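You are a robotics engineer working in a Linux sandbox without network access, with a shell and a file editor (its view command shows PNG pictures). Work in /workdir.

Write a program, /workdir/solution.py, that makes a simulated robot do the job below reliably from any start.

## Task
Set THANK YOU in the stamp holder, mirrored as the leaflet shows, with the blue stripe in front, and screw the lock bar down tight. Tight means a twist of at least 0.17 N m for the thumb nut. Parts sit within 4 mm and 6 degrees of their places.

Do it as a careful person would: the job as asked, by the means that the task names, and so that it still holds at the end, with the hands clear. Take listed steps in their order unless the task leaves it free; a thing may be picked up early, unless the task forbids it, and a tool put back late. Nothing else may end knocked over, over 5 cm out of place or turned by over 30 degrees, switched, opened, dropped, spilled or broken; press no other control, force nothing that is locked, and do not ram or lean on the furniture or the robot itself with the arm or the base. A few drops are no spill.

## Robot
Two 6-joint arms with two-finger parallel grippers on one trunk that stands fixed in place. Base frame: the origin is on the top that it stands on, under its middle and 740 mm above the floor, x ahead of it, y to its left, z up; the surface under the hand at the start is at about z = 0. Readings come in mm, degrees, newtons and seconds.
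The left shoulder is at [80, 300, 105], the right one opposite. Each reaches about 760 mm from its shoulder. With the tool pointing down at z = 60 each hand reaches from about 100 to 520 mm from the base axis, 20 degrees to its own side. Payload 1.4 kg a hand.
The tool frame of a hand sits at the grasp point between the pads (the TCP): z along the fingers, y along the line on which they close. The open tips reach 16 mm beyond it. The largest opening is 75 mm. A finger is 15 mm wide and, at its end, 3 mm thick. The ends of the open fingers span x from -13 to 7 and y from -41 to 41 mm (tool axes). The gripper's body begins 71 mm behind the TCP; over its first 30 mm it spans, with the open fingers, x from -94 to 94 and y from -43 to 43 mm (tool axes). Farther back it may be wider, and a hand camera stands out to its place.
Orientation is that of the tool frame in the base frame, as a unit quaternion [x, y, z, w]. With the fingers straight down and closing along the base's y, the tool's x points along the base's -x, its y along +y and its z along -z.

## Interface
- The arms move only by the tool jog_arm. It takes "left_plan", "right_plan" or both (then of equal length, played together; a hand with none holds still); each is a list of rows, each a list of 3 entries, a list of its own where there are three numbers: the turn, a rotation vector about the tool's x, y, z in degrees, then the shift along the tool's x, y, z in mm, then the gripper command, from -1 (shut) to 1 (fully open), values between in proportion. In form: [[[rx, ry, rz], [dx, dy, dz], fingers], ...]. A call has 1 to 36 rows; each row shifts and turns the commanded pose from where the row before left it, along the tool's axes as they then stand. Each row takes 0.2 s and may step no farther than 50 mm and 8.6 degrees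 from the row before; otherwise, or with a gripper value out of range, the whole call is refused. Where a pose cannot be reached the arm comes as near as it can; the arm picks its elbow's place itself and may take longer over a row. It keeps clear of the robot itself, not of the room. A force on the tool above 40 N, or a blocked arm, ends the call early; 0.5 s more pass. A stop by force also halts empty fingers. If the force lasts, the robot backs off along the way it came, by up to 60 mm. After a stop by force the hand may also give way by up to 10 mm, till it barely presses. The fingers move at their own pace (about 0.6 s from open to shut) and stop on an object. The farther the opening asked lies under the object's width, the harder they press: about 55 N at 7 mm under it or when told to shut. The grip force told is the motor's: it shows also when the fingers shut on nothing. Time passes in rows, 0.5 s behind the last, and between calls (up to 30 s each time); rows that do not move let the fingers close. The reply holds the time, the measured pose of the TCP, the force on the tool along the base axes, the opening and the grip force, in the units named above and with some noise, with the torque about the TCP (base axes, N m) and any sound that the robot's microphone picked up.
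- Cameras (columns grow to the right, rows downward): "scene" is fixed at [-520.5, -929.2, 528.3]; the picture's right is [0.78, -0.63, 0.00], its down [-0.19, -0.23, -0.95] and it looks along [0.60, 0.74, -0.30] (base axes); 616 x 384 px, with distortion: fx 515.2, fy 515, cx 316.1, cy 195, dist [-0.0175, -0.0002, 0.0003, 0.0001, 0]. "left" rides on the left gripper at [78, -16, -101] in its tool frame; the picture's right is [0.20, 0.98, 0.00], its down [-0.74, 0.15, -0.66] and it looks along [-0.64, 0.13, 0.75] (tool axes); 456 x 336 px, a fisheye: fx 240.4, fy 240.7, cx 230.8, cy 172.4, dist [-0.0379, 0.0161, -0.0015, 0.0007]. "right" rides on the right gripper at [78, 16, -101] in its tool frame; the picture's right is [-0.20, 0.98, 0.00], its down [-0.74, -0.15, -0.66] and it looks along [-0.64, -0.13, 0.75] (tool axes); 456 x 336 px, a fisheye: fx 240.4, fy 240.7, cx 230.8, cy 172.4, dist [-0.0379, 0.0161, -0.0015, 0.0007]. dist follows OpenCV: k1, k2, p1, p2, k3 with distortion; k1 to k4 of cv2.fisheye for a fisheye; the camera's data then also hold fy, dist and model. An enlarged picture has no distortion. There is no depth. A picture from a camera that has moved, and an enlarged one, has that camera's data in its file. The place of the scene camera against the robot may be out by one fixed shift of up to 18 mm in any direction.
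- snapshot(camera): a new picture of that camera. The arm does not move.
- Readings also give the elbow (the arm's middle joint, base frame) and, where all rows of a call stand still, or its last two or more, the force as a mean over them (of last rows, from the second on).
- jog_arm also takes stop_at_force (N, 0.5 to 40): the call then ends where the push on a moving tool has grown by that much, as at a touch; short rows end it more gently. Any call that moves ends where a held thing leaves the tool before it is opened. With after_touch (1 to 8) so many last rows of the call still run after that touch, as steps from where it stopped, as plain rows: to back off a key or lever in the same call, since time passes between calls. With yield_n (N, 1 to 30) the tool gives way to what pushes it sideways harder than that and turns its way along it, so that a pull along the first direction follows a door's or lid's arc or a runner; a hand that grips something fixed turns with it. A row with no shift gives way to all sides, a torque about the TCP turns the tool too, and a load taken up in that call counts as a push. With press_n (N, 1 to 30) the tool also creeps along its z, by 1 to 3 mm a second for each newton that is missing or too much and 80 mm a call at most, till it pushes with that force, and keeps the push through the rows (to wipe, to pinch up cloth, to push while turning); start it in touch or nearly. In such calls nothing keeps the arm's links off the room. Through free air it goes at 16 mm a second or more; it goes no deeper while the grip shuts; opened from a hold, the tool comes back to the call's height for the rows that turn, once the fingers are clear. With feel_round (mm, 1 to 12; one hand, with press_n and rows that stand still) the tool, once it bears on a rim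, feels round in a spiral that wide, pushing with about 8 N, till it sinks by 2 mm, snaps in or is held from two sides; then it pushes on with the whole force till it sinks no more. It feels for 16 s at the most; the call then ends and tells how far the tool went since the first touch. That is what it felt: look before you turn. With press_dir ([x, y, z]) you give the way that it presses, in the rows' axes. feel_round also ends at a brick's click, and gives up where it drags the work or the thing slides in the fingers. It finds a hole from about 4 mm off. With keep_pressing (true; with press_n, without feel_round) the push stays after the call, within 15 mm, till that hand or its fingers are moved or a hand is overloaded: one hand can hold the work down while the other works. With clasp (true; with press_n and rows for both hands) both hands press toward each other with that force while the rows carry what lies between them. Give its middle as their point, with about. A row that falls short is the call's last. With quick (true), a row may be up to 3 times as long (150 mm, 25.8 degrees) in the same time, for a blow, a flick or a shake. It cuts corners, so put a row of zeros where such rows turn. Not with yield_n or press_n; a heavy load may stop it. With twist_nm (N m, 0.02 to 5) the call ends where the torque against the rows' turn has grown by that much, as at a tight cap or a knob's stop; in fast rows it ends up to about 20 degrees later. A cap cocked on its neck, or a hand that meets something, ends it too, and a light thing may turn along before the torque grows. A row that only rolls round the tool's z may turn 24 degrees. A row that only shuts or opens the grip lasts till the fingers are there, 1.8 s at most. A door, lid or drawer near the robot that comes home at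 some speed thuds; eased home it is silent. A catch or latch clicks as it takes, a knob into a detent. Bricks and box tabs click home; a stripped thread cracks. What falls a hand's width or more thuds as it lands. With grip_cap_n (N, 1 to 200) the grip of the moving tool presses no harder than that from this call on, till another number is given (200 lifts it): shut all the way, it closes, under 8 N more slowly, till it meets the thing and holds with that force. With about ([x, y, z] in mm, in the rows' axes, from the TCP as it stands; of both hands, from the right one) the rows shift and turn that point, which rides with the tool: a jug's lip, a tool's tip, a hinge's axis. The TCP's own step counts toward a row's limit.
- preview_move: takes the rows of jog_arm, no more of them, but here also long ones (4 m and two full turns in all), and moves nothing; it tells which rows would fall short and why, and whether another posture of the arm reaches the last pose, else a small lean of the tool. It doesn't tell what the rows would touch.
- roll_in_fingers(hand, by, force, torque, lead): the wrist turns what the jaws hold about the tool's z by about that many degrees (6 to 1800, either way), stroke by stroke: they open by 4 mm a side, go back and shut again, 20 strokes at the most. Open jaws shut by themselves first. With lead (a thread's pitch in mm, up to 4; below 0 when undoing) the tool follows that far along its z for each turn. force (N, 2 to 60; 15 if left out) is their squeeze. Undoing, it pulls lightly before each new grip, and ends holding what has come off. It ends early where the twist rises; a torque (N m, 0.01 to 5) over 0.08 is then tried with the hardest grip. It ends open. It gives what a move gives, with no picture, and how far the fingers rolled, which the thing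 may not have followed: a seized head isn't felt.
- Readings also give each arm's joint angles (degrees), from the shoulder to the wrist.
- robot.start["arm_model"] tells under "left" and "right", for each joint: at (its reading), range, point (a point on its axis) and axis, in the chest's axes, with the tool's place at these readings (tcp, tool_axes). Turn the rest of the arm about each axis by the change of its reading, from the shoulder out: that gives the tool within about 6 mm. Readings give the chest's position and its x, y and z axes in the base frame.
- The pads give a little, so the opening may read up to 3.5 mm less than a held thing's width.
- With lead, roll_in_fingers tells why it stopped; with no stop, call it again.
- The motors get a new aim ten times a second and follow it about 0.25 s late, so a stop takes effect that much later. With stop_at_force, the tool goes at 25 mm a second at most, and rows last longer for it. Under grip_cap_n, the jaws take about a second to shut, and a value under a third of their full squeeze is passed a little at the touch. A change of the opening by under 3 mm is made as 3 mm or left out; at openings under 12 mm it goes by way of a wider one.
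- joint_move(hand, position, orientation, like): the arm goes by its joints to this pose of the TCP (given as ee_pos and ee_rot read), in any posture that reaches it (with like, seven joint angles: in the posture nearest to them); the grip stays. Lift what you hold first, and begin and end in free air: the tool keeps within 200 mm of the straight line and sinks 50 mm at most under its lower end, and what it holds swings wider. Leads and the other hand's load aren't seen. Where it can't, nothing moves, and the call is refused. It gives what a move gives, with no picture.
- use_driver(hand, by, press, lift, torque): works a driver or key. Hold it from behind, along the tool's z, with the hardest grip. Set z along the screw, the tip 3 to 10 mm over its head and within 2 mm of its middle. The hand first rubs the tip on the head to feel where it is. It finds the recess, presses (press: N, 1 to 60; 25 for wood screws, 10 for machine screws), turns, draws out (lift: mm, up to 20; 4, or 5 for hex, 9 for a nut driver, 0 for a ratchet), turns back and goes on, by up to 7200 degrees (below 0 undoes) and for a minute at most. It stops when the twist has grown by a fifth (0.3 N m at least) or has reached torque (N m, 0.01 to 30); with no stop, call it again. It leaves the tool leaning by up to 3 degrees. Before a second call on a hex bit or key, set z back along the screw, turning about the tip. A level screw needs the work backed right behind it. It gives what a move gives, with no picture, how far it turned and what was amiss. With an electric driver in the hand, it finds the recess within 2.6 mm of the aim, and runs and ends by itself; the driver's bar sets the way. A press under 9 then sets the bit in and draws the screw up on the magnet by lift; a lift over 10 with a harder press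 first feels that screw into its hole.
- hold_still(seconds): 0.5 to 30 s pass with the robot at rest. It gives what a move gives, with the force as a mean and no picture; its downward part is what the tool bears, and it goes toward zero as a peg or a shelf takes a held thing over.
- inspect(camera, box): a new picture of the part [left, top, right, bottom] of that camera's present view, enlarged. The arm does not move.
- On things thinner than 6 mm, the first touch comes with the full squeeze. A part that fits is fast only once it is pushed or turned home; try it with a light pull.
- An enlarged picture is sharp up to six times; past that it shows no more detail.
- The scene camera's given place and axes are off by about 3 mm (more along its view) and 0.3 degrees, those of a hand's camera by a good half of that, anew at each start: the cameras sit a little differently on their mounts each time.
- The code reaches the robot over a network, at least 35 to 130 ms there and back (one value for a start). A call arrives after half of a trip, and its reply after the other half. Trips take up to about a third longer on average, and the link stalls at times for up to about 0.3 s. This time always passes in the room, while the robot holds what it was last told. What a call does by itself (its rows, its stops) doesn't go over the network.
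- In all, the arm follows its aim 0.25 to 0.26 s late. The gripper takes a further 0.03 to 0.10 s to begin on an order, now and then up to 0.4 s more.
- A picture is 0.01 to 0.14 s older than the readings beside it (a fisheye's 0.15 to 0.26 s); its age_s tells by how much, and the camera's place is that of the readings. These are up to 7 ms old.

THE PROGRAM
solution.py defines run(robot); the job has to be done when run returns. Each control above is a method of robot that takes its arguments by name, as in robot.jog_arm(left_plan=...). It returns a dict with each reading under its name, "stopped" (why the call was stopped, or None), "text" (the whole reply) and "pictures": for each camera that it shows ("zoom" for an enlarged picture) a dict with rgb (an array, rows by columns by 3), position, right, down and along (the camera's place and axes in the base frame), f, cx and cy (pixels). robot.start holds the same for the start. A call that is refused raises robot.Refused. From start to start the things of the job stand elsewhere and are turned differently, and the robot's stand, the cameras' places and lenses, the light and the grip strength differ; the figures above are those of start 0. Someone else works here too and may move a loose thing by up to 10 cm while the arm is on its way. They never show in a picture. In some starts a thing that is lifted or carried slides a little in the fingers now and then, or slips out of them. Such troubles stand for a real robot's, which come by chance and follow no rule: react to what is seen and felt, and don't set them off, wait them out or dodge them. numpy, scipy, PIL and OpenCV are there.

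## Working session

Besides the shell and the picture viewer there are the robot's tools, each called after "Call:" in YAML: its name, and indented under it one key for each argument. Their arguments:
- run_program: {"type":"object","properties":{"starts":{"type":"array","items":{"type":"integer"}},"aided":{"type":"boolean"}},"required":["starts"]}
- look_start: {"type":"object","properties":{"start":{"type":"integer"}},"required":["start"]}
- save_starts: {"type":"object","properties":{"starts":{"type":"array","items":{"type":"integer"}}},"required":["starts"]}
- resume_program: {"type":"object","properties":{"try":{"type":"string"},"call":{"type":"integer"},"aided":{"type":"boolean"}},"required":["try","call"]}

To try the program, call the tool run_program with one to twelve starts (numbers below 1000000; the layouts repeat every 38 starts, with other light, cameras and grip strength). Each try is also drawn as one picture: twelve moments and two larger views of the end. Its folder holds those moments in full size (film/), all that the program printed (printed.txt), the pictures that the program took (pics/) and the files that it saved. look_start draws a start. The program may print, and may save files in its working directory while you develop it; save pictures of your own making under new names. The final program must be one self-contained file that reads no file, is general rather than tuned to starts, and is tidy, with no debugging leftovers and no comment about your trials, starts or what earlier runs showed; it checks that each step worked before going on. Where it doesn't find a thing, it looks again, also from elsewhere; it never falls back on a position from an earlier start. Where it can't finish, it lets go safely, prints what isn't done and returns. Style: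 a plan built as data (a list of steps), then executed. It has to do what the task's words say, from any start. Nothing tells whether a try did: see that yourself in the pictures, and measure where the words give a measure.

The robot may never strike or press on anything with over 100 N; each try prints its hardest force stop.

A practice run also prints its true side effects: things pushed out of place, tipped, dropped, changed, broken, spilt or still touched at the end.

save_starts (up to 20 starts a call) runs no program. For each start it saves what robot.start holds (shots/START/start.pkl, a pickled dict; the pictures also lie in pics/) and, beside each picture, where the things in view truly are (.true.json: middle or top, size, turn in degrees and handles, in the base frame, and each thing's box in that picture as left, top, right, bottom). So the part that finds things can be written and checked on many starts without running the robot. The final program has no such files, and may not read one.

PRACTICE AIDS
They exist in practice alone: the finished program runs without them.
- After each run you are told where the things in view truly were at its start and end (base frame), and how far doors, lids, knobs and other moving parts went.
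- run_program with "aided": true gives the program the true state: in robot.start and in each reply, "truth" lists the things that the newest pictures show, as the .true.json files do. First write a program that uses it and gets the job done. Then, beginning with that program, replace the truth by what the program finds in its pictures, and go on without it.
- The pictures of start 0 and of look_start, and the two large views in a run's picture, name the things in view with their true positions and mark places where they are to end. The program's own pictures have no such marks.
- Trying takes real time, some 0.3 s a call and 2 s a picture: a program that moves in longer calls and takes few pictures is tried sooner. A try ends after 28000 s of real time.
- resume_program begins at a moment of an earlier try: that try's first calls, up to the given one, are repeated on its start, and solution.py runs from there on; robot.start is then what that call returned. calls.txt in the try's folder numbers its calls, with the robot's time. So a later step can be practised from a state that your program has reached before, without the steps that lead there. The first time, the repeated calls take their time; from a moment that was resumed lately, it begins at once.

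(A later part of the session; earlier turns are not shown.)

```bash
cd /workdir; cat dev/parts/00* 2>/dev/null; cat dev/parts/10_geometry.py dev/parts/20_view.py
```

```text
"""Set THANK YOU in the stamp holder and screw the lock bar down.

Lengths are in mm and angles in degrees; a pose is a 4 x 4 matrix.
"""
import contextlib
import functools
import itertools
import re
from dataclasses import dataclass

import cv2
import numpy as np
from scipy import ndimage
from scipy.linalg import block_diag
from scipy.spatial.transform import Rotation


class Trouble(Exception):
    """A step did not work."""


# ---------------------------------------------------------------- geometry

def rot_x(angle):
    c, s = np.cos(np.radians(angle)), np.sin(np.radians(angle))
    return np.array([[1, 0, 0], [0, c, -s], [0, s, c]])


def rot_y(angle):
    c, s = np.cos(np.radians(angle)), np.sin(np.radians(angle))
    return np.array([[c, 0, s], [0, 1, 0], [-s, 0, c]])


def rot_z(angle):
    c, s = np.cos(np.radians(angle)), np.sin(np.radians(angle))
    return np.array([[c, -s, 0], [s, c, 0], [0, 0, 1]])


def pose(rotation=None, position=(0, 0, 0)):
    result = np.eye(4)
    if rotation is not None:
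        result[:3, :3] = rotation
    result[:3, 3] = position
    return result


def shift(x=0.0, y=0.0, z=0.0):
    return pose(None, (x, y, z))


def flat(x, y, yaw, z=0.0):
    return pose(rot_z(yaw), (x, y, z))


def inv(a):
    return pose(a[:3, :3].T, -a[:3, :3].T @ a[:3, 3])


def apply(a, points):
    return np.asarray(points, float) @ a[:3, :3].T + a[:3, 3]


def from_vector(v):
    """Pose from a rotation vector followed by a shift."""
    return pose(cv2.Rodrigues(np.radians(np.array(v[:3], float)))[0], v[3:6])


def to_vector(a):
    return np.r_[np.degrees(Rotation.from_matrix(a[:3, :3]).as_rotvec()), a[:3, 3]]


def blend(a, b, share):
    turn = to_vector(inv(a) @ b)[:3] * share
    return pose(a[:3, :3] @ from_vector(np.r_[turn, 0, 0, 0])[:3, :3], a[:3, 3] + share * (b[:3, 3] - a[:3, 3]))


def yaw_of(a):
    return np.degrees(np.arctan2(a[1, 0] - a[0, 1], a[0, 0] + a[1, 1]))


def tilt_of(a):
    return np.degrees(np.arccos(np.clip(a[2, 2], -1, 1)))


def wrap(angle, period=360.0):
    return (angle + period / 2) % period - period / 2


def norm(v, axis=None):
    return np.linalg.norm(v, axis=axis)


def apart(a, b):
    """Distance of two poses along the table."""
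    return norm(a[:2, 3] - b[:2, 3])


def corners(low, high):
    return np.array(list(itertools.product(*zip(low, high))), float)


def jacobian(function, x, step=1e-3):
    value = function(x)
    return value, np.array([(function(x + step * unit) - value) / step for unit in np.eye(len(x))]).T


# -------------------------------------------------------------- kinematics

SIDES = {"left": 1, "right": -1}
UPPER_ARM, FOREARM, FOREARM_BEND, WRIST = 264.0, 252.24, 13.76, 74.0
TOOL = np.array([44.0, 0.0, 166.4])
SHOULDER = np.array([20.0, 0.0, 105.0])
JOINT_LOW = np.array([-148, -88, 2, -88, 2, -118.0])
JOINT_HIGH = np.array([173, 118, 175, 88, 178, 118.0])


def arm_foot(side):
    return np.array([60.0, 300.0 * side, 0.0])


def forward(side, q):
    swing, pitch = rot_z(-side * q[0]), rot_y(q[1] + q[2] + q[3])
    wrist = (SHOULDER + UPPER_ARM * rot_y(q[1])[:, 2] + FOREARM * rot_y(q[1] + q[2] - FOREARM_BEND)[:, 2]
             + WRIST * pitch[:, 2])
    rotation = swing @ pitch @ rot_x(-side * (q[4] - 90)) @ rot_z(-side * q[5])
    return pose(rotation, arm_foot(side) + swing @ wrist + rotation @ TOOL)


def inverse(side, tool):
    """Joint angles for a tool pose, or None beyond the arm's length."""
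    wrist = tool[:3, 3] - tool[:3, :3] @ TOOL - arm_foot(side)
    swing = np.degrees(np.arctan2(wrist[1], wrist[0]))
    m = rot_z(-swing) @ tool[:3, :3]
    sideways = -np.degrees(np.arcsin(np.clip(m[1, 2], -1, 1)))
    pitch = np.degrees(np.arctan2(m[0, 2], m[2, 2])) % 360
    roll = np.degrees(np.arctan2(m[1, 0], m[1, 1]))
    x, _, z = rot_z(-swing) @ wrist - SHOULDER - WRIST * rot_y(pitch)[:, 2]
    cosine = (x * x + z * z - UPPER_ARM ** 2 - FOREARM ** 2) / (2 * UPPER_ARM * FOREARM)
    if abs(cosine) > 1:
        return None
    bend = np.arccos(cosine)
    shoulder = np.degrees(np.arctan2(x, z) - np.arctan2(FOREARM * np.sin(bend), UPPER_ARM + FOREARM * cosine))
    elbow = np.degrees(bend) + FOREARM_BEND
    return np.array([-side * swing, shoulder, elbow, pitch - shoulder - elbow, 90 - side * sideways, -side * roll])


def joint_room(q):
    """How far the joint nearest to its end is from it."""
    return -99.0 if q is None else min((q - JOINT_LOW).min(), (JOINT_HIGH - q).min())


# Balls (middle and radius) round the left hand and its camera, in the tool's axes.
HAND_BALLS = np.array([(0, 0, -1, 17), (0, 0, -34, 29), (-41, 0, -84, 53), (-68, 0, -74, 51), (-6, 31, -79, 26),
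                       (-6, -31, -79, 26), (87, -19, -117, 26), (74, -17, -101, 27)])


def gap_to_robot(side, q):
    """About how far a hand is from the camera pole and from the base and the upper part of its own arm."""
    tool, foot, swing = forward(side, q), arm_foot(side), rot_z(-side * q[0])
    shoulder = foot + swing @ SHOULDER
    elbow = shoulder + UPPER_ARM * swing @ rot_y(q[1])[:, 2]
    wrist = elbow + FOREARM * swing @ rot_y(q[1] + q[2] - FOREARM_BEND)[:, 2]
    balls = np.vstack([apply(tool, HAND_BALLS[:, :3] * (1, side, 1)), wrist])
    starts = np.array([(0, 0, 0), (19, 0, 60), foot, foot - (0, 72, 0), shoulder])
    rods = np.array([(0, 0, 23), (-173, 0, 400), (0, 0, 101), (0, 144, 0), elbow - shoulder])
    offsets = balls[:, None] - starts
    along = np.clip((offsets * rods).sum(2) / (rods * rods).sum(1), 0, 1)
    return (norm(offsets - along[..., None] * rods, 2) - (44, 7, 43, 48, 32) - np.r_[HAND_BALLS[:, 3], 69][:, None]).min()


def tool_down(x, y, z, yaw, lean=0.0):
    """Fingers down, the camera looking along yaw; lean tips the fingers that way."""
    return pose(rot_z(yaw) @ rot_y(180 - lean), (x, y, z))
# ---------------------------------------------------------------- pictures

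# A finger along the tool's z: where, its edges in x, and its thickness.
FINGER = [(16, -7, 6, 3), (-10, -19, 8, 8), (-30, -29, 10, 15), (-50, -45, 13, 24), (-72, -94, 18, 34)]
PALM = corners((-94, -47, -100), (16, 47, -68))


def camera_pose(picture):
    axes = np.array([picture["right"], picture["down"], picture["along"]]).T
    return pose(Rotation.from_matrix(axes).as_matrix(), picture["position"])


def project(picture, points):
    """Pixels of points given in the camera's axes."""
    centre = picture["cx"], picture["cy"]
    if picture.get("model") != "fisheye":
        return points[..., :2] / np.maximum(points[..., 2:], 1e-3) * picture["f"] + centre
    radius = np.maximum(norm(points[..., :2], -1), 1e-9)
    angle = np.arctan2(radius, points[..., 2])
    angle = angle * (1 + sum(k * angle ** (2 * i + 2) for i, k in enumerate(picture["dist"])))
    return points[..., :2] * (angle / radius)[..., None] * (picture["f"], picture["fy"]) + centre


def sample(image, pixels, smooth=cv2.INTER_LINEAR):
    grid = pixels.reshape(-1, pixels.shape[-2], 2).astype(np.float32)
    values = cv2.remap(image, grid, None, smooth, borderMode=cv2.BORDER_REPLICATE)
    return values.reshape(pixels.shape[:-1] + image.shape[2:])


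class View:
    """A picture of a hand's camera; camera() gives the best known pose that it was taken from."""

    def __init__(self, picture, camera, tool, width):
        self.picture, self.camera, self.tool, self.width = picture, camera, tool, width
        self.f = picture["f"]
        self.size = np.array(picture["rgb"].shape[1::-1])
        self.rgb = cv2.GaussianBlur(picture["rgb"].astype(np.float32), (0, 0), 0.7) + 8
        self.grain = 2.5 * np.median(abs(np.log(self.rgb[2:, :, 1] / self.rgb[:-2, :, 1])))
        self.hand = self.hand_mask(2.5, 2.5)

    def pixels(self, points):
        return project(self.picture, points)

    def fill(self, mask, points):
        """Mark the outline of a convex body given in the camera's axes."""
        outline = np.clip(self.pixels(points), -5000, 5000).round().astype(np.int32)
        cv2.fillConvexPoly(mask, cv2.convexHull(outline), 1)

    def blank(self):
        return np.zeros(self.size[::-1], np.uint8)

    def hand_mask(self, margin, inward):
        mask = self.blank()
        for side, sections in itertools.product((-1, 1), zip(FINGER, FINGER[1:])):
            self.fill(mask, apply(self.tool, [[x, side * (self.width / 2 + y), z + margin]
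                                              for z, back, front, thick in sections
                                              for x in (back - margin, front + margin)
                                              for y in (-inward, thick + margin)]))
        self.fill(mask, apply(self.tool, PALM))
        return mask

    def shows(self, pixels):
        index = np.clip(pixels.round().astype(int), 0, self.size - 1)
        return (pixels > 2).all(-1) & (pixels < self.size - 3).all(-1) & (self.hand[index[..., 1], index[..., 0]] == 0)


class Plan:
    """A square of a level plane as one view shows it, redrawn from straight above."""

    def __init__(self, view, centre, half, z, step):
        self.view, self.z, self.step, self.origin = view, z, step, np.array(centre[:2]) - half
        ticks = np.arange(0, 2 * half, step)
        x, y = np.meshgrid(self.origin[0] + ticks, self.origin[1] + ticks)
        self.points = np.dstack([x, y, np.full_like(x, z)])
        pixels = view.pixels(apply(inv(view.camera()), self.points))
        self.seen = view.shows(pixels)
        self.log = np.log(sample(view.rgb, pixels))
        self.red, self.green, self.blue = np.moveaxis(self.log, -1, 0)
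        self.warmth = self.red - self.blue

    def level(self, image, share=50):
        return np.percentile(image[self.seen], share) if self.seen.any() else 0.0

    def disc(self, radius):
        return cv2.getStructuringElement(cv2.MORPH_ELLIPSE, (2 * round(radius / self.step) + 1,) * 2)

    def blobs(self, mask, least, most):
        """The points of each connected part of a mask whose area lies between these bounds."""
        count, labels, stats, _ = cv2.connectedComponentsWithStats((mask & self.seen).astype(np.uint8))
        return [self.points[labels == k][:, :2] for k in range(1, count)
                if least < stats[k, cv2.CC_STAT_AREA] * self.step ** 2 < most]


def strip_of(points):
    """Pose, length and width of the narrowest rectangle round level points."""
    (x, y), (a, b), angle = cv2.minAreaRect(points.astype(np.float32))
    return flat(x, y, angle if a > b else angle + 90), max(a, b), min(a, b)


# ------------------------------------------------- fitting shapes to edges

# How the logarithms of red, green and blue change across an edge, going outward; the last entry
# is 1 where the change may have either sign.
PLATE, BLUE, RIM = (2.3, .3, -1.7, 0), (.5, .1, -.5, 0), (.33, .34, .33, 0)
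WOOD, BRASS, INK, FOLD = (-1, 0, 1, 0), (-.5, 0, .5, 0), (0, .5, 0, 0), (.33, .34, .33, 1)


def edge_points(points, along, outward, look):
    """One row for each point of an edge: place, direction, outward direction and look."""
    return np.hstack([points] + [np.broadcast_to(part, (len(points), np.shape(part)[-1])) for part in (along, outward, look)])


def straight_edge(a, b, outward, look, step, trim=1.2):
    a, b = np.array(a, float), np.array(b, float)
    length = norm(b - a)
    along = (b - a) / length
    return edge_points(a + np.linspace(trim, length - trim, max(3, int(length / step)))[:, None] * along, along, outward, look)


def box_edges(low, high, eye, outline, fold, steps, chamfer=0.0):
    """The edges of a box that can be seen from eye; its top edges may have a chamfer."""
    ends, edges = np.array([low, high], float), []
    for axis, first, second in itertools.product(range(3), (0, 1), (0, 1)):
        i, j = (axis + 1) % 3, (axis + 2) % 3
        a, faces = ends[0].copy(), np.eye(3)[[i, j]] * [[2 * first - 1], [2 * second - 1]]
        a[[i, j]] = ends[first, i], ends[second, j]
        run, step = (ends[1] - ends[0]) * np.eye(3)[axis], steps[axis]
        facing = faces @ (eye - a) / norm(eye - a)
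        lines = a - faces * (chamfer if faces[:, 2].max() > 0 else 0)
        if facing.min() <= 0 < facing.max():
            a = lines[abs(facing).argmax()]
            edges.append(straight_edge(a, a + run, faces.sum(0), outline, step))
        elif facing.min() > 0.15 and fold:
            edges += [straight_edge(b, b + run, faces.sum(0), fold, 2 * step) for b in lines]
    return edges


def round_edge(centre, radius, outward, look, count):
    angles = np.linspace(0, 2 * np.pi, count, endpoint=False)
    radial = np.c_[np.cos(angles), np.sin(angles), np.zeros(count)]
    return edge_points(centre + radius * radial, np.cross((0, 0, 1), radial), outward * radial, look)


def hidden(points, eye, boxes):
    """Which points have one of the boxes (pose, low corner, high corner) between them and the eye."""
    result = np.zeros(len(points), bool)
    for place, low, high in boxes:
        start = apply(inv(place), points)
        ray = apply(inv(place), eye) - start + 1e-9
        a, b = (low - start) / ray, (high - start) / ray
        result |= np.maximum(np.minimum(a, b).max(1), 0) < np.minimum(np.maximum(a, b).min(1), 1)
    return result


def search_edges(view, place, edges, reach):
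    """Look across each edge point.

    Gives how far off the likeliest edges lie and how clear they are, how a turn and shift of the
    shape would move the point across, and whether it is in view. Offsets count in pixels at the
    depth of the shape's origin.
    """
    local = apply(place, edges[:, :3])
    depth = np.maximum(local[:, 2:], 10)
    stride = np.clip(place[2, 3] / depth, .7, 2.5)
    pixels = view.pixels(local)
    along, outward = (view.pixels(local + .1 * edges[:, k:k + 3] @ place[:3, :3].T) - pixels for k in (3, 6))
    along /= norm(along, 1)[:, None] + 1e-9
    normal = along[:, ::-1] * (1, -1)
    normal *= np.sign((outward * normal).sum(1) + 1e-12)[:, None]
    offsets = np.arange(-2 * reach - 3, 2 * reach + 4) / 2
    grid = pixels[:, None] + offsets[:, None] * (stride * normal)[:, None]
    profile = sum(sample(view.rgb, grid + k * along[:, None], cv2.INTER_CUBIC) for k in (-2, 0, 2)) / 3
    level = ndimage.uniform_filter1d(profile, 25, axis=1, mode="nearest")[:, 2:-2]
    response = np.einsum("nkc,nc->nk", (profile[:, 4:] - profile[:, :-4]) / level, edges[:, 9:12])
    response = np.where(edges[:, 12:] > 0, abs(response), response)
    free = view.shows(grid[:, 2:-2])
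    in_view = free[:, free.shape[1] // 2] & (local[:, 2] > 10)
    before, middle, after = response[:, :-2], response[:, 1:-1], response[:, 2:]
    peaks = np.where((middle >= before) & (middle > after) & free[:, :-2] & free[:, 2:], middle, 0)
    offsets = offsets[3:-3] + np.clip((before - after) / np.minimum(before - 2 * middle + after, -1e-9) / 4, -.5, .5)
    best = np.arange(len(edges))[:, None], np.argsort(-peaks)[:, :4]
    strength = np.maximum(peaks[best] - view.grain, 0) * in_view[:, None]
    slope = np.c_[normal, -(normal * local[:, :2]).sum(1, keepdims=True) / depth] * view.f / depth / stride @ place[:3, :3]
    return offsets[best], strength / (strength + .06), np.c_[np.radians(np.cross(edges[:, :3], slope)), slope], in_view


@dataclass
class Sight:
    """A shape as one view shows it."""
    pose: np.ndarray        # in the camera's axes
    cov: np.ndarray         # of a turn and a shift in the shape's own axes
    score: float            # how well its edges in view were found, from 0 to 1
    shown: float            # share of its edges that are in view
    surprise: float = 0.0


def fit_once(view, shape, start, guess, reach, prior, covers, random):
    place = start
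    scale = view.f / max(guess[2, 3], 50)
    slack = max(.8, shape.rough * scale)
    for pixels, count in zip(np.geomspace(max(reach * scale, 3 * slack), 3 * slack, 4), (64, 32, 12, 1)):
        edges = shape.edges(inv(place)[:3, 3])
        total = len(edges)
        edges = edges[~hidden(apply(place, edges[:, :3]), np.zeros(3), covers)]
        if len(edges) < 10:
            return Sight(guess, np.eye(6), 0.0, 0.0)
        offsets, clarity, slope, in_view = search_edges(view, place, edges, round(pixels))
        squares = (slope[:, :, None] * slope[:, None]).reshape(-1, 36)
        drift = to_vector(inv(guess) @ place)
        tries = random.multivariate_normal(np.zeros(6), np.linalg.inv(
            (in_view @ squares).reshape(6, 6) * 24 / (in_view.sum() + 1) / pixels ** 2 + prior), count)
        tries[0] = 0
        for width in np.geomspace(max(pixels / 5, slack), max(pixels / 15, slack), 6):
            miss = offsets - (tries @ slope.T)[..., None]
            match = clarity * np.exp(-.5 * (miss / width) ** 2)
            miss, match = np.take_along_axis(miss, match.argmax(2)[..., None], 2)[..., 0], match.max(2)
            info = (match @ squares).reshape(-1, 6, 6) / width ** 2
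            pull = (match * miss) @ slope / width ** 2 - (drift + tries) @ prior
            tries += np.linalg.solve(info + prior, pull[..., None])[..., 0]
        best = (match.sum(1) - ((drift + tries) ** 2 @ prior).sum(1)).argmax()
        place = place @ from_vector(tries[best])
    ray = np.r_[0, 0, 0, inv(place)[:3, 3] * shape.depth_error]
    cov = (np.linalg.inv(info[best] / 2 + np.eye(6) * 1e-6) + np.outer(ray, ray)
           + np.diag(np.r_[shape.turn_error, .14, .14, .14] ** 2))
    return Sight(place, cov, match[best].sum() / max(in_view.sum(), 10), in_view.sum() / total)


def fit_shape(view, shape, guess, reach, spread, covers=(), starts=1):
    """Fit a shape, guessed in the camera's axes and up to reach mm off; covers are boxes that may hide it."""
    random = np.random.default_rng(0)
    prior = np.diag(1 / np.array(spread, float) ** 2)
    best = fit_once(view, shape, guess, guess, reach, prior, covers, random)
    for k in range(1, starts):
        start = (guess if k % 2 else best.pose) @ from_vector(random.normal(size=6) * spread / 2)
        best = max(best, fit_once(view, shape, start, guess, reach, prior, covers, random), key=lambda s: s.score * s.shown)
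    return best
```

```bash
cd /workdir; cat dev/parts/30_shapes.py dev/parts/40_find.py dev/parts/50_calibration.py
```

```text
# ------------------------------------------------------- the things' shapes

# The holder's origin is on the table under the middle of its rib; x runs along the rib, and the
# blue stripe lies toward -y.
FLOOR, RIB_TOP, WALL_TOP = 12.0, 17.85, 22.65
POCKET_END, POCKET_INNER, POCKET_MIDDLE, POCKET_OUTER = 51.1, 9.0, 21.53, 34.07
LAST_LANE = 38.7     # a block passes the end wall safely with its middle no farther out
STUD_X, STUD_TOP = 70.0, 42.0
SWEPT_RADIUS = 113.0  # the holder needs this much room to turn
FRONT_YAW = -90.0     # the turn at which its stripe is toward the robot
THREAD_TOP, PITCH = 36.0, 1.0   # a nut drops onto its stud till its foot is this high
NUT_SEAT = 29.85      # and is screwed down to this height


def box(low, high, place=np.eye(4), inset=0.0):
    return place, np.minimum(low, high) + inset, np.maximum(low, high) - inset


class Holder:
    rough, depth_error, turn_error = .2, .001, (.1, .1, .1)
    low, high = (-90, -51.8, 2), (90, 44.85, FLOOR)
    stripe_middle = -46.5
    parts = ([box(low, high, inset=.25), box((-82.7, -POCKET_INNER, 0), (82.7, POCKET_INNER, RIB_TOP), inset=.25)]
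             + [box((-57, s * POCKET_OUTER, 0), (57, s * 39.8, WALL_TOP), inset=.25) for s in (-1, 1)]
             + [box((t * POCKET_END, s * POCKET_INNER, 0), (t * 57, s * 39.8, WALL_TOP), inset=.25)
                for s in (-1, 1) for t in (-1, 1)]
             + [box((s * STUD_X - 5, -5, 0), (s * STUD_X + 5, 5, STUD_TOP)) for s in (-1, 1)])

    def __init__(self):
        step, (x, front, back, z) = 4, (40.05, -50.45, -42.6, 12.7)
        end, inner, outer, top = POCKET_END, POCKET_INNER, POCKET_OUTER, WALL_TOP
        lines = [((-x, front, z), (x, front, z), (0, -1, 0), BLUE), ((-x, back, z), (x, back, z), (0, 1, 0), BLUE)]
        for s in (-1, 1):
            lines += [((s * x, front, z), (s * x, back, z), (s, 0, 0), BLUE),
                      ((-end, s * outer, top), (end, s * outer, top), (0, s, 0), RIM),
                      ((-57, s * 39.8, top), (57, s * 39.8, top), (0, -s, 0), FOLD),
                      ((-82.7, s * inner, RIB_TOP), (82.7, s * inner, RIB_TOP), (0, -s, 0), RIM),
                      ((s * 82.7, -inner, RIB_TOP), (s * 82.7, inner, RIB_TOP), (-s, 0, 0), FOLD)]
            for t in (-1, 1):
                lines += [((t * end, s * inner, top), (t * end, s * outer, top), (t, 0, 0), RIM),
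                          ((t * 57, s * inner, top), (t * 57, s * 39.8, top), (-t, 0, 0), FOLD)]
        self.lines = np.vstack([straight_edge(*line, step) for line in lines])

    def edges(self, eye):
        edges = np.vstack(box_edges(self.low, self.high, eye, PLATE, FOLD, (4, 4, 4)) + [self.lines])
        return edges[~hidden(edges[:, :3], eye, self.parts)]


class Stud:
    """The part of a stud that stands out of the lock bar; its origin is the middle of its tip."""
    rough, depth_error, turn_error = .15, .05, (100, 100, 100)
    low, high = (-3, -3, -11), (3, 3, 0)
    radius, tip_radius, chamfer = 2.95, 2.05, 1.2

    def edges(self, eye):
        toward = eye * (1, 1, 0) / norm(eye[:2])
        shoulder = round_edge((0, 0, -self.chamfer), self.radius, 1, FOLD, 36)
        flanks = [straight_edge(self.radius * side + (0, 0, self.low[2]), self.radius * side, side, FOLD, .5)
                  for side in np.outer((-1, 1), np.cross((0, 0, 1), toward))]
        return np.vstack(flanks + [shoulder[abs(shoulder[:, 6:9] @ toward + .3) < .35],
                                   round_edge((0, 0, 0), self.tip_radius, 1, FOLD, 24)])


HOLDER, STUD = Holder(), Stud()

# The middle lines of each letter's strokes, as seen on its block from above.
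RING = [(5.6 * np.cos(t), 7.1 * np.sin(t)) for t in np.linspace(0, 2 * np.pi, 25)]
BOWL = [(5.5 * np.cos(t), -1.8 - 5.4 * np.sin(t)) for t in np.linspace(0, np.pi, 13)]
STROKES = {
    "T": [[(-7, 7), (7, 7)], [(0, 7), (0, -8.5)]],
    "H": [[(-5.5, -8.5), (-5.5, 8.5)], [(5.5, -8.5), (5.5, 8.5)], [(-5.5, 0), (5.5, 0)]],
    "A": [[(-6.1, -8.1), (0, 8.1), (6.1, -8.1)], [(-4, -3.2), (4, -3.2)]],
    "N": [[(-5.7, -8.5), (-5.7, 8.5)], [(5.7, -8.5), (5.7, 8.5)], [(-5.3, -7.7), (5.3, 7.7)]],
    "K": [[(5.7, -8.5), (5.7, 8.5)], [(-6.1, 7.7), (4.8, -1.9)], [(-6.1, -7.7), (1.2, 1.2)]],
    "Y": [[(0, -8.5), (0, -.7)], [(-6.2, 7.6), (0, -.7), (6.2, 7.6)]],
    "O": [RING + RING[1:2]],
    "U": [[(5.5, 8.5)] + BOWL + [(-5.5, 8.5)]],
    "V": [[(-6.1, 8.1), (0, -8.1), (6.1, 8.1)]],
    "E": [[(5.7, -8.5), (5.7, 8.5)], [(-7, 7), (5.7, 7)], [(-4.5, 0), (5.7, 0)], [(-7, -7), (5.7, -7)]],
    "L": [[(5.7, -8.5), (5.7, 8.5)], [(-7, -7), (5.7, -7)]],
}
STROKE_WIDTH = 3.0
SPARE_LETTERS = ("V", "E", "L")


def glyph_outlines(name):
    """Polygons that together cover a glyph."""
    if name == "heart":
        t = np.linspace(0, 2 * np.pi, 60)
        y = 13 * np.cos(t) - 5 * np.cos(2 * t) - 2 * np.cos(3 * t) - np.cos(4 * t)
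        return [np.c_[7.8 * np.sin(t) ** 3, .495 * y + 1.2]]
    outlines = []
    for line in map(np.array, STROKES[name]):
        across = np.diff(line, axis=0)[:, ::-1] * (1.0, -1.0)
        across *= STROKE_WIDTH / 2 / norm(across, 1)[:, None]
        outlines += [np.array([a + n, b + n, b - n, a - n]) for a, b, n in zip(line, line[1:], across)]
        outlines += [np.array([p + m, p + n, p - m, p - n]) for p, m, n in zip(line[1:], across, across[1:])]
    return outlines


class Block:
    """A wooden block with a raised glyph, upright toward +y; its origin is the middle of its foot."""
    rough, depth_error, turn_error = .2, .005, (.5, .5, .5)
    low, high = (-10, -12, 0), (10, 12, 30)
    relief = 33.0
    grips, grip_height, lean = (0, 90, 180, 270), 23, 10
    raster, half = 10, 16

    def __init__(self, name):
        self.name = name
        self.turns = 2 if name in ("H", "N", "O") else 1
        self.mask = np.zeros((2 * self.half * self.raster + 1,) * 2, np.uint8)
        for outline in glyph_outlines(name):
            cv2.fillPoly(self.mask, [((outline + self.half) * self.raster).round().astype(np.int32)], 1)
        rim = np.vstack([c[::10, 0] for c in cv2.findContours(self.mask, cv2.RETR_LIST, cv2.CHAIN_APPROX_NONE)[0]])
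        slope = np.dstack(np.gradient(cv2.GaussianBlur(self.mask.astype(np.float32), (0, 0), 5))[::-1])[rim[:, 1], rim[:, 0]]
        straight = norm(slope, 1) > .92 * np.median(norm(slope, 1))
        self.rim = rim[straight] / self.raster - self.half
        self.outward = -slope[straight] / norm(slope[straight], 1)[:, None]

    def inked(self, points):
        index = np.clip(((points + self.half) * self.raster).round().astype(int), 0, len(self.mask) - 1)
        return self.mask[index[..., 1], index[..., 0]] > 0

    def edges(self, eye):
        edges = box_edges(self.low, self.high, eye, WOOD, FOLD, (1.2, 1.2, 1.2), .5)
        if eye[2] > self.relief + 5:
            facing = ((eye[:2] - self.rim) * self.outward).sum(1) > 0
            z = np.where(facing, self.high[2], self.relief)
            run = (eye[:2] - self.rim) / (eye[2] - z)[:, None]
            heights = np.linspace(self.high[2], self.relief, 6)[:, None] - z
            clear = ~self.inked(self.rim + .5 * self.outward + heights[..., None] * run).any(0)
            outward = np.c_[self.outward, np.zeros(len(z))]
            edges.append(edge_points(np.c_[self.rim, z], np.cross((0, 0, 1), outward), outward, INK)[clear])
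        return np.vstack(edges)


class Bar:
    """The lock bar, with its length along x."""
    name, turns = "bar", 2
    rough, depth_error, turn_error = .2, .012, (2.5, 1, .2)
    low, high = (-82.2, -8.75, 0), (82.2, 8.75, 12)
    hole = 3.75
    grips, grip_height, lean = (0,), 12.5, 5

    def edges(self, eye):
        return np.vstack(box_edges(self.low, self.high, eye, INK, None, (5, .8, 1.5), .7)
                         + [round_edge((s * STUD_X, 0, self.high[2]), self.hole, 1, INK, 32) for s in (-1, 1)])


class Nut:
    """A knurled thumb nut."""
    name, turns = "nut", 12
    rough, depth_error, turn_error = .4, .01, (2, 2, 1000)
    low, high = (-12.5, -12.5, 0), (12.5, 12.5, 13)
    radius, hole, boss = 12.2, 3.2, 3.6
    grips, grip_height, lean = (0,), 11.5, 0

    def edges(self, eye):
        top = round_edge((0, 0, self.high[2]), self.radius, 1, BRASS, 48)
        foot = round_edge((0, 0, self.boss), self.radius, 1, BRASS, 48)
        facing = ((eye - top[:, :3]) * top[:, 6:9]).sum(1) > 0
        top[facing, 9:] = FOLD
        return np.vstack([top, foot[facing], round_edge((0, 0, self.high[2]), self.hole, 1, FOLD, 20)])


BLOCKS = {name: Block(name) for name in list(STROKES) + ["heart"]}
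BAR, NUT = Bar(), Nut()
# ---------------------------------------------------------- finding things

GLYPH_TURNS = np.arange(0, 360, 10)


def peaks_of(plan, image, least, spacing):
    """Rows and columns of an image's peaks, the highest first."""
    found = np.argwhere((image > least) & (image == cv2.dilate(image, plan.disc(spacing))) & plan.seen)
    return sorted(map(tuple, found), key=lambda index: -image[index])


def holder_guesses(view, centre, half):
    """Where the holder would stand, for each blue stripe in view."""
    plan = Plan(view, centre, half, FLOOR, 1.0)
    bluer, cooler = plan.blue - plan.green, -plan.warmth
    mask = (bluer > plan.level(bluer) + .22) & (cooler > plan.level(cooler) + .5)
    guesses = []
    for points in plan.blobs(mask, 200, 1300):
        place, length, width = strip_of(points)
        if 55 < length < 105 and width < 16:
            guesses += [place @ flat(0, 0, turn) @ shift(y=-HOLDER.stripe_middle) for turn in (0, 180)]
    return guesses


def bar_guesses(view, centre, half):
    """Where dark strips of the bar's size lie."""
    plan = Plan(view, centre, half, BAR.high[2] / 2, 1.5)
    dark = cv2.morphologyEx(plan.red, cv2.MORPH_BLACKHAT, np.ones((25, 25), np.uint8))
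    guesses = []
    for least in (.5, .8):
        mask = cv2.morphologyEx((dark > least).astype(np.uint8), cv2.MORPH_OPEN, plan.disc(5)) > 0
        for place, length, width in map(strip_of, plan.blobs(mask, 1800, 6500)):
            if 148 < length < 190 and width < 38 and all(apart(place, other) > 15 for other in guesses):
                guesses.append(place)
    return guesses


def nut_guesses(view, centre, half):
    """Where plain brass discs with a dark hole lie."""
    plan = Plan(view, centre, half, NUT.high[2], 1.0)
    yellow = plan.green - plan.blue
    brass = cv2.morphologyEx(yellow - plan.level(yellow), cv2.MORPH_CLOSE, plan.disc(5))
    dark = cv2.morphologyEx(plan.red, cv2.MORPH_BLACKHAT, plan.disc(5))
    hole = cv2.GaussianBlur(dark, (0, 0), 1.5)
    rim = plan.disc(10) - np.pad(plan.disc(5), 5)
    hole -= 4 * cv2.filter2D(dark, -1, rim / rim.sum())
    hole *= cv2.erode(brass, plan.disc(8)) > .2
    return [flat(*plan.points[index][:2], 0) for index in peaks_of(plan, hole, .12, 10)[:6]]


@functools.lru_cache(12)
def glyph_patterns(smear):
    """The top of every block at every turn, a millimetre to the pixel; smear is the relief's shift in the view."""
    grid = np.dstack(np.meshgrid(*[np.arange(-15.25, 15.5, .5)] * 2))
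    rotations = np.array([rot_z(turn)[:2, :2] for turn in GLYPH_TURNS])[:, None]

    def coarse(mask):
        return mask.reshape(-1, 31, 2, 31, 2).mean((2, 4), dtype=np.float32).reshape(-1, 31 * 31)

    faces = coarse((abs(grid @ rotations) < (9.5, 11.5)).all(-1))
    layers = [(grid - share * np.array(smear)) @ rotations for share in (0, .5, 1)]
    patterns = np.array([coarse(~np.any([block.inked(layer) for layer in layers], 0)) for block in BLOCKS.values()])
    patterns -= (patterns * faces).sum(-1, keepdims=True) / faces.sum(-1, keepdims=True)
    return faces, patterns * faces / np.sqrt((patterns ** 2 * faces).sum(-1, keepdims=True))


def guess_block(view, point):
    """The standing block whose top fits best near a point: its shape, its place and how well it fits."""
    plan = Plan(view, point, 20.5, Block.high[2], .5)
    eye = view.camera()[:3, 3]
    faces, patterns = glyph_patterns(tuple(np.round((point - eye[:2]) * 3 / (eye[2] - plan.z))))
    patch = cv2.resize(plan.green - plan.green.mean(), (41, 41), interpolation=cv2.INTER_AREA)
    windows = np.lib.stride_tricks.sliding_window_view(patch, (31, 31)).reshape(121, -1).T
    contrast = np.sqrt(np.maximum(faces @ windows ** 2 - (faces @ windows) ** 2 / faces.sum(1, keepdims=True), 1))
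    match = patterns @ windows / contrast
    kind, turn, offset = np.unravel_index(match.argmax(), match.shape)
    place = flat(*(point + np.array(divmod(offset, 11))[::-1] - 5.25), GLYPH_TURNS[turn])
    return list(BLOCKS.values())[kind], place, match.max()


def block_guesses(view, centre, half):
    """Shape and place for each glyph on wood."""
    plan = Plan(view, centre, half, Block.high[2] + 1.5, 1.0)
    ink = cv2.morphologyEx(plan.green, cv2.MORPH_BLACKHAT, np.ones((19, 19), np.uint8))
    wood = cv2.blur((plan.warmth > plan.level(plan.warmth) + .2).astype(np.float32), (27, 27))
    ink = cv2.GaussianBlur(np.minimum(ink, .8) * plan.seen, (0, 0), 5) * (wood > .2)
    guesses = [guess_block(view, plan.points[index][:2]) for index in peaks_of(plan, ink, .14, 9)[:25]]
    return [(shape, place) for shape, place, match in guesses if match > .7]


def read_glyph(view, place):
    """Which block has this pose in the camera's axes: how alike it looks, its shape and its turn against the pose."""
    grid = np.dstack(np.meshgrid(np.arange(-9, 9.1, .5), np.arange(-11, 11.1, .5), Block.high[2]))
    pixels, eye = view.pixels(apply(place, grid)), inv(place)[:3, 3]
    free = view.shows(pixels)
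    if free.mean() < .8:
        return 0.0, None, 0
    red, green, blue = np.moveaxis(sample(view.rgb, pixels), -1, 0)
    woody = np.log(green / blue) + .25 * np.log(green)
    run = (eye[:2] - grid[..., :2]) / (eye[2] - Block.high[2])
    readings = []
    for block, turn in itertools.product(BLOCKS.values(), (0, 180)):
        ink = np.any([block.inked((grid[..., :2] + h * run) @ rot_z(turn)[:2, :2]) for h in range(4)], 0)
        pattern = cv2.GaussianBlur((~ink).astype(np.float32), (0, 0), 1.6)
        is_red = np.median((red / green)[ink]) > 1.5 * np.median((red / green)[~ink])
        if is_red == (block.name == "heart"):
            readings.append((np.corrcoef(pattern[free], woody[free])[0, 1], block, turn))
    return max(readings, key=lambda reading: reading[0], default=(0.0, None, 0))


def small_things_in(view, centre, half):
    """Shape and sight of each block and nut that stands in this square of the table."""
    to_camera, found = inv(view.camera()), []
    for shape, place in block_guesses(view, centre, half):
        sight = fit_shape(view, shape, to_camera @ place, 4, (2, 2, 5, 3, 3, 3))
        likeness, read, turn = read_glyph(view, sight.pose)
        if likeness > .7 and (read is not shape or turn):
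            shape, sight = read, fit_shape(view, read, sight.pose @ flat(0, 0, turn), 2, (2, 2, 3, 2, 2, 2))
        if likeness > .7 and sight.score > .4:
            found.append((shape, sight))
    sights = [fit_shape(view, NUT, to_camera @ place, 4, (2, 2, 5, 3, 3, 3)) for place in nut_guesses(view, centre, half)]
    return found + [(NUT, sight) for sight in sights if sight.score > .45 and sight.shown > .6]


def bare_table(view):
    """The pixels that show nothing but the table."""
    log = np.log(view.rgb)
    light = cv2.GaussianBlur(log.mean(2), (0, 0), .8)
    smooth = (np.hypot(*np.gradient(light)) < .018) & (view.hand == 0) & (light > 3.3)
    tint = cv2.GaussianBlur(log[..., ::2] - log[..., 1:2], (0, 0), 1.5)
    usual = smooth & (light > np.percentile(light[smooth], 35))
    tint -= np.median(tint[usual], 0)
    plain = smooth & (abs(tint.sum(2)) < .1) & (abs(np.diff(tint)[..., 0]) < .25) & (light > np.median(light[usual]) - .75)
    plain = cv2.morphologyEx(plain.astype(np.uint8), cv2.MORPH_OPEN, np.ones((5, 5), np.uint8))
    _, labels, stats, _ = cv2.connectedComponentsWithStats(plain, connectivity=4)
    return (plain > 0) & (stats[labels, cv2.CC_STAT_AREA] > 2000)


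def spots_in(view, reach):
    """Middles of the small patches of wood or brass colour, the nearest to the camera first."""
    below = view.camera()[:2, 3]
    plan = Plan(view, below, reach, 15, 2.0)
    warm = cv2.morphologyEx(cv2.blur(plan.warmth, (3, 3)), cv2.MORPH_TOPHAT, np.ones((25, 25), np.uint8)) > .2
    spots = [points.mean(0) for points in plan.blobs(warm, 200, 5000)]
    return sorted((spot for spot in spots if norm(spot - below) < reach), key=lambda spot: norm(spot - below))


def standing(camera, shape, sight, z=0.0):
    """Where a sighted shape stands if its foot is level and at this height."""
    eye, top = camera[:3, 3], apply(camera @ sight.pose, (0, 0, shape.high[2]))
    x, y, _ = eye + (top - eye) * (z + shape.high[2] - eye[2]) / (top[2] - eye[2])
    return flat(x, y, yaw_of(camera @ sight.pose), z)
# ------------------------------------------------------------- calibration

# What sets an arm apart from its readings, with the usual size and spread of each part.
OFFSET, STAND, MOUNT, FLEX, LOCAL = slice(0, 6), slice(6, 12), slice(12, 18), 18, slice(19, 25)
LOCAL_SPREAD = np.array([.12, .08, .08, .12, .12, .12])
ERROR_MEAN = np.r_[0, 1.7, 0, 0, 0, 0, 0, -1.4, 0, 2, 0, -3, np.zeros(6), 1.1, np.zeros(6)]
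ERROR_SPREAD = np.r_[1.2, .8, .6, 4, 2, 5, .6, .6, .1, 15, 3, 3, .25, .25, .25, 2, 2, 2, .4, LOCAL_SPREAD]
ERRORS = len(ERROR_MEAN)
ITSELF = np.eye(4)


def stand_of(side, error):
    return shift(*arm_foot(side)) @ from_vector(error[STAND]) @ shift(*-arm_foot(side))


def joint_error(q, error):
    result = error[OFFSET] + error[LOCAL]
    result[3] += error[FLEX] * np.sin(np.radians(q[1:4].sum()))
    return result


def true_tool(side, q, error):
    return stand_of(side, error) @ forward(side, q + joint_error(q, error))


class Calibration:
    """Kalman filter over the errors of both arms and the holder's place on the table."""

    HOLDER = slice(2 * ERRORS, 2 * ERRORS + 3)

    def __init__(self):
        self.mean = np.r_[ERROR_MEAN, ERROR_MEAN, 0, 0, 0]
        self.cov = np.diag(np.r_[ERROR_SPREAD, ERROR_SPREAD, 1, 1, 1] ** 2)

    @staticmethod
    def part(side):
        return slice(0, ERRORS) if side > 0 else slice(ERRORS, 2 * ERRORS)

    def error(self, side):
        return self.mean[self.part(side)]

    @property
    def holder(self):
        return flat(*self.mean[self.HOLDER])

    def loosen_holder(self, along, about):
        self.cov[self.HOLDER, self.HOLDER] += np.diag(np.array([along, along, about]) ** 2)

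    def reset_holder(self, place):
        self.mean[self.HOLDER] = place[0, 3], place[1, 3], yaw_of(place)
        self.loosen_holder(100, 50)

    def moved(self, side, change):
        """What is left of an arm's error changes with its posture."""
        index = np.arange(len(self.mean))[self.part(side)][LOCAL]
        keep = np.exp(-norm(change) / 25 - np.minimum(abs(change), .3))
        self.mean[index] *= keep
        self.cov[index] *= keep[:, None]
        self.cov[:, index] *= keep
        self.cov[index, index] += (1 - keep ** 2) * LOCAL_SPREAD ** 2

    def observe(self, view, sight, gate, part=None):
        """Take in the sight of a thing on the table, or of a part with this pose in the holder.

        Gives the place of the thing or the holder, or None if the sight is too surprising.
        """
        mean, cov = self.mean, self.cov
        if part is None:
            part, guess = ITSELF, view.camera(mean) @ sight.pose
            mean = np.r_[mean, guess[:2, 3], yaw_of(guess)]
            cov = block_diag(cov, np.eye(3) * 100 ** 2)
        state = mean
        for _ in range(3):
            miss, slope = jacobian(lambda x: to_vector(inv(view.camera(x) @ sight.pose) @ flat(*x[-3:]) @ part), state)
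            miss = miss + slope @ (mean - state)
            weight = np.linalg.inv(slope @ cov @ slope.T + sight.cov)
            gain = cov @ slope.T @ weight
            state = mean - gain @ miss
        sight.surprise = np.sqrt(miss @ weight @ miss)
        if sight.surprise > gate:
            return None
        size = len(self.mean)
        cov = (cov - gain @ slope @ cov)[:size, :size]
        self.mean, self.cov = state[:size], (cov + cov.T) / 2
        return flat(*state[-3:])
```

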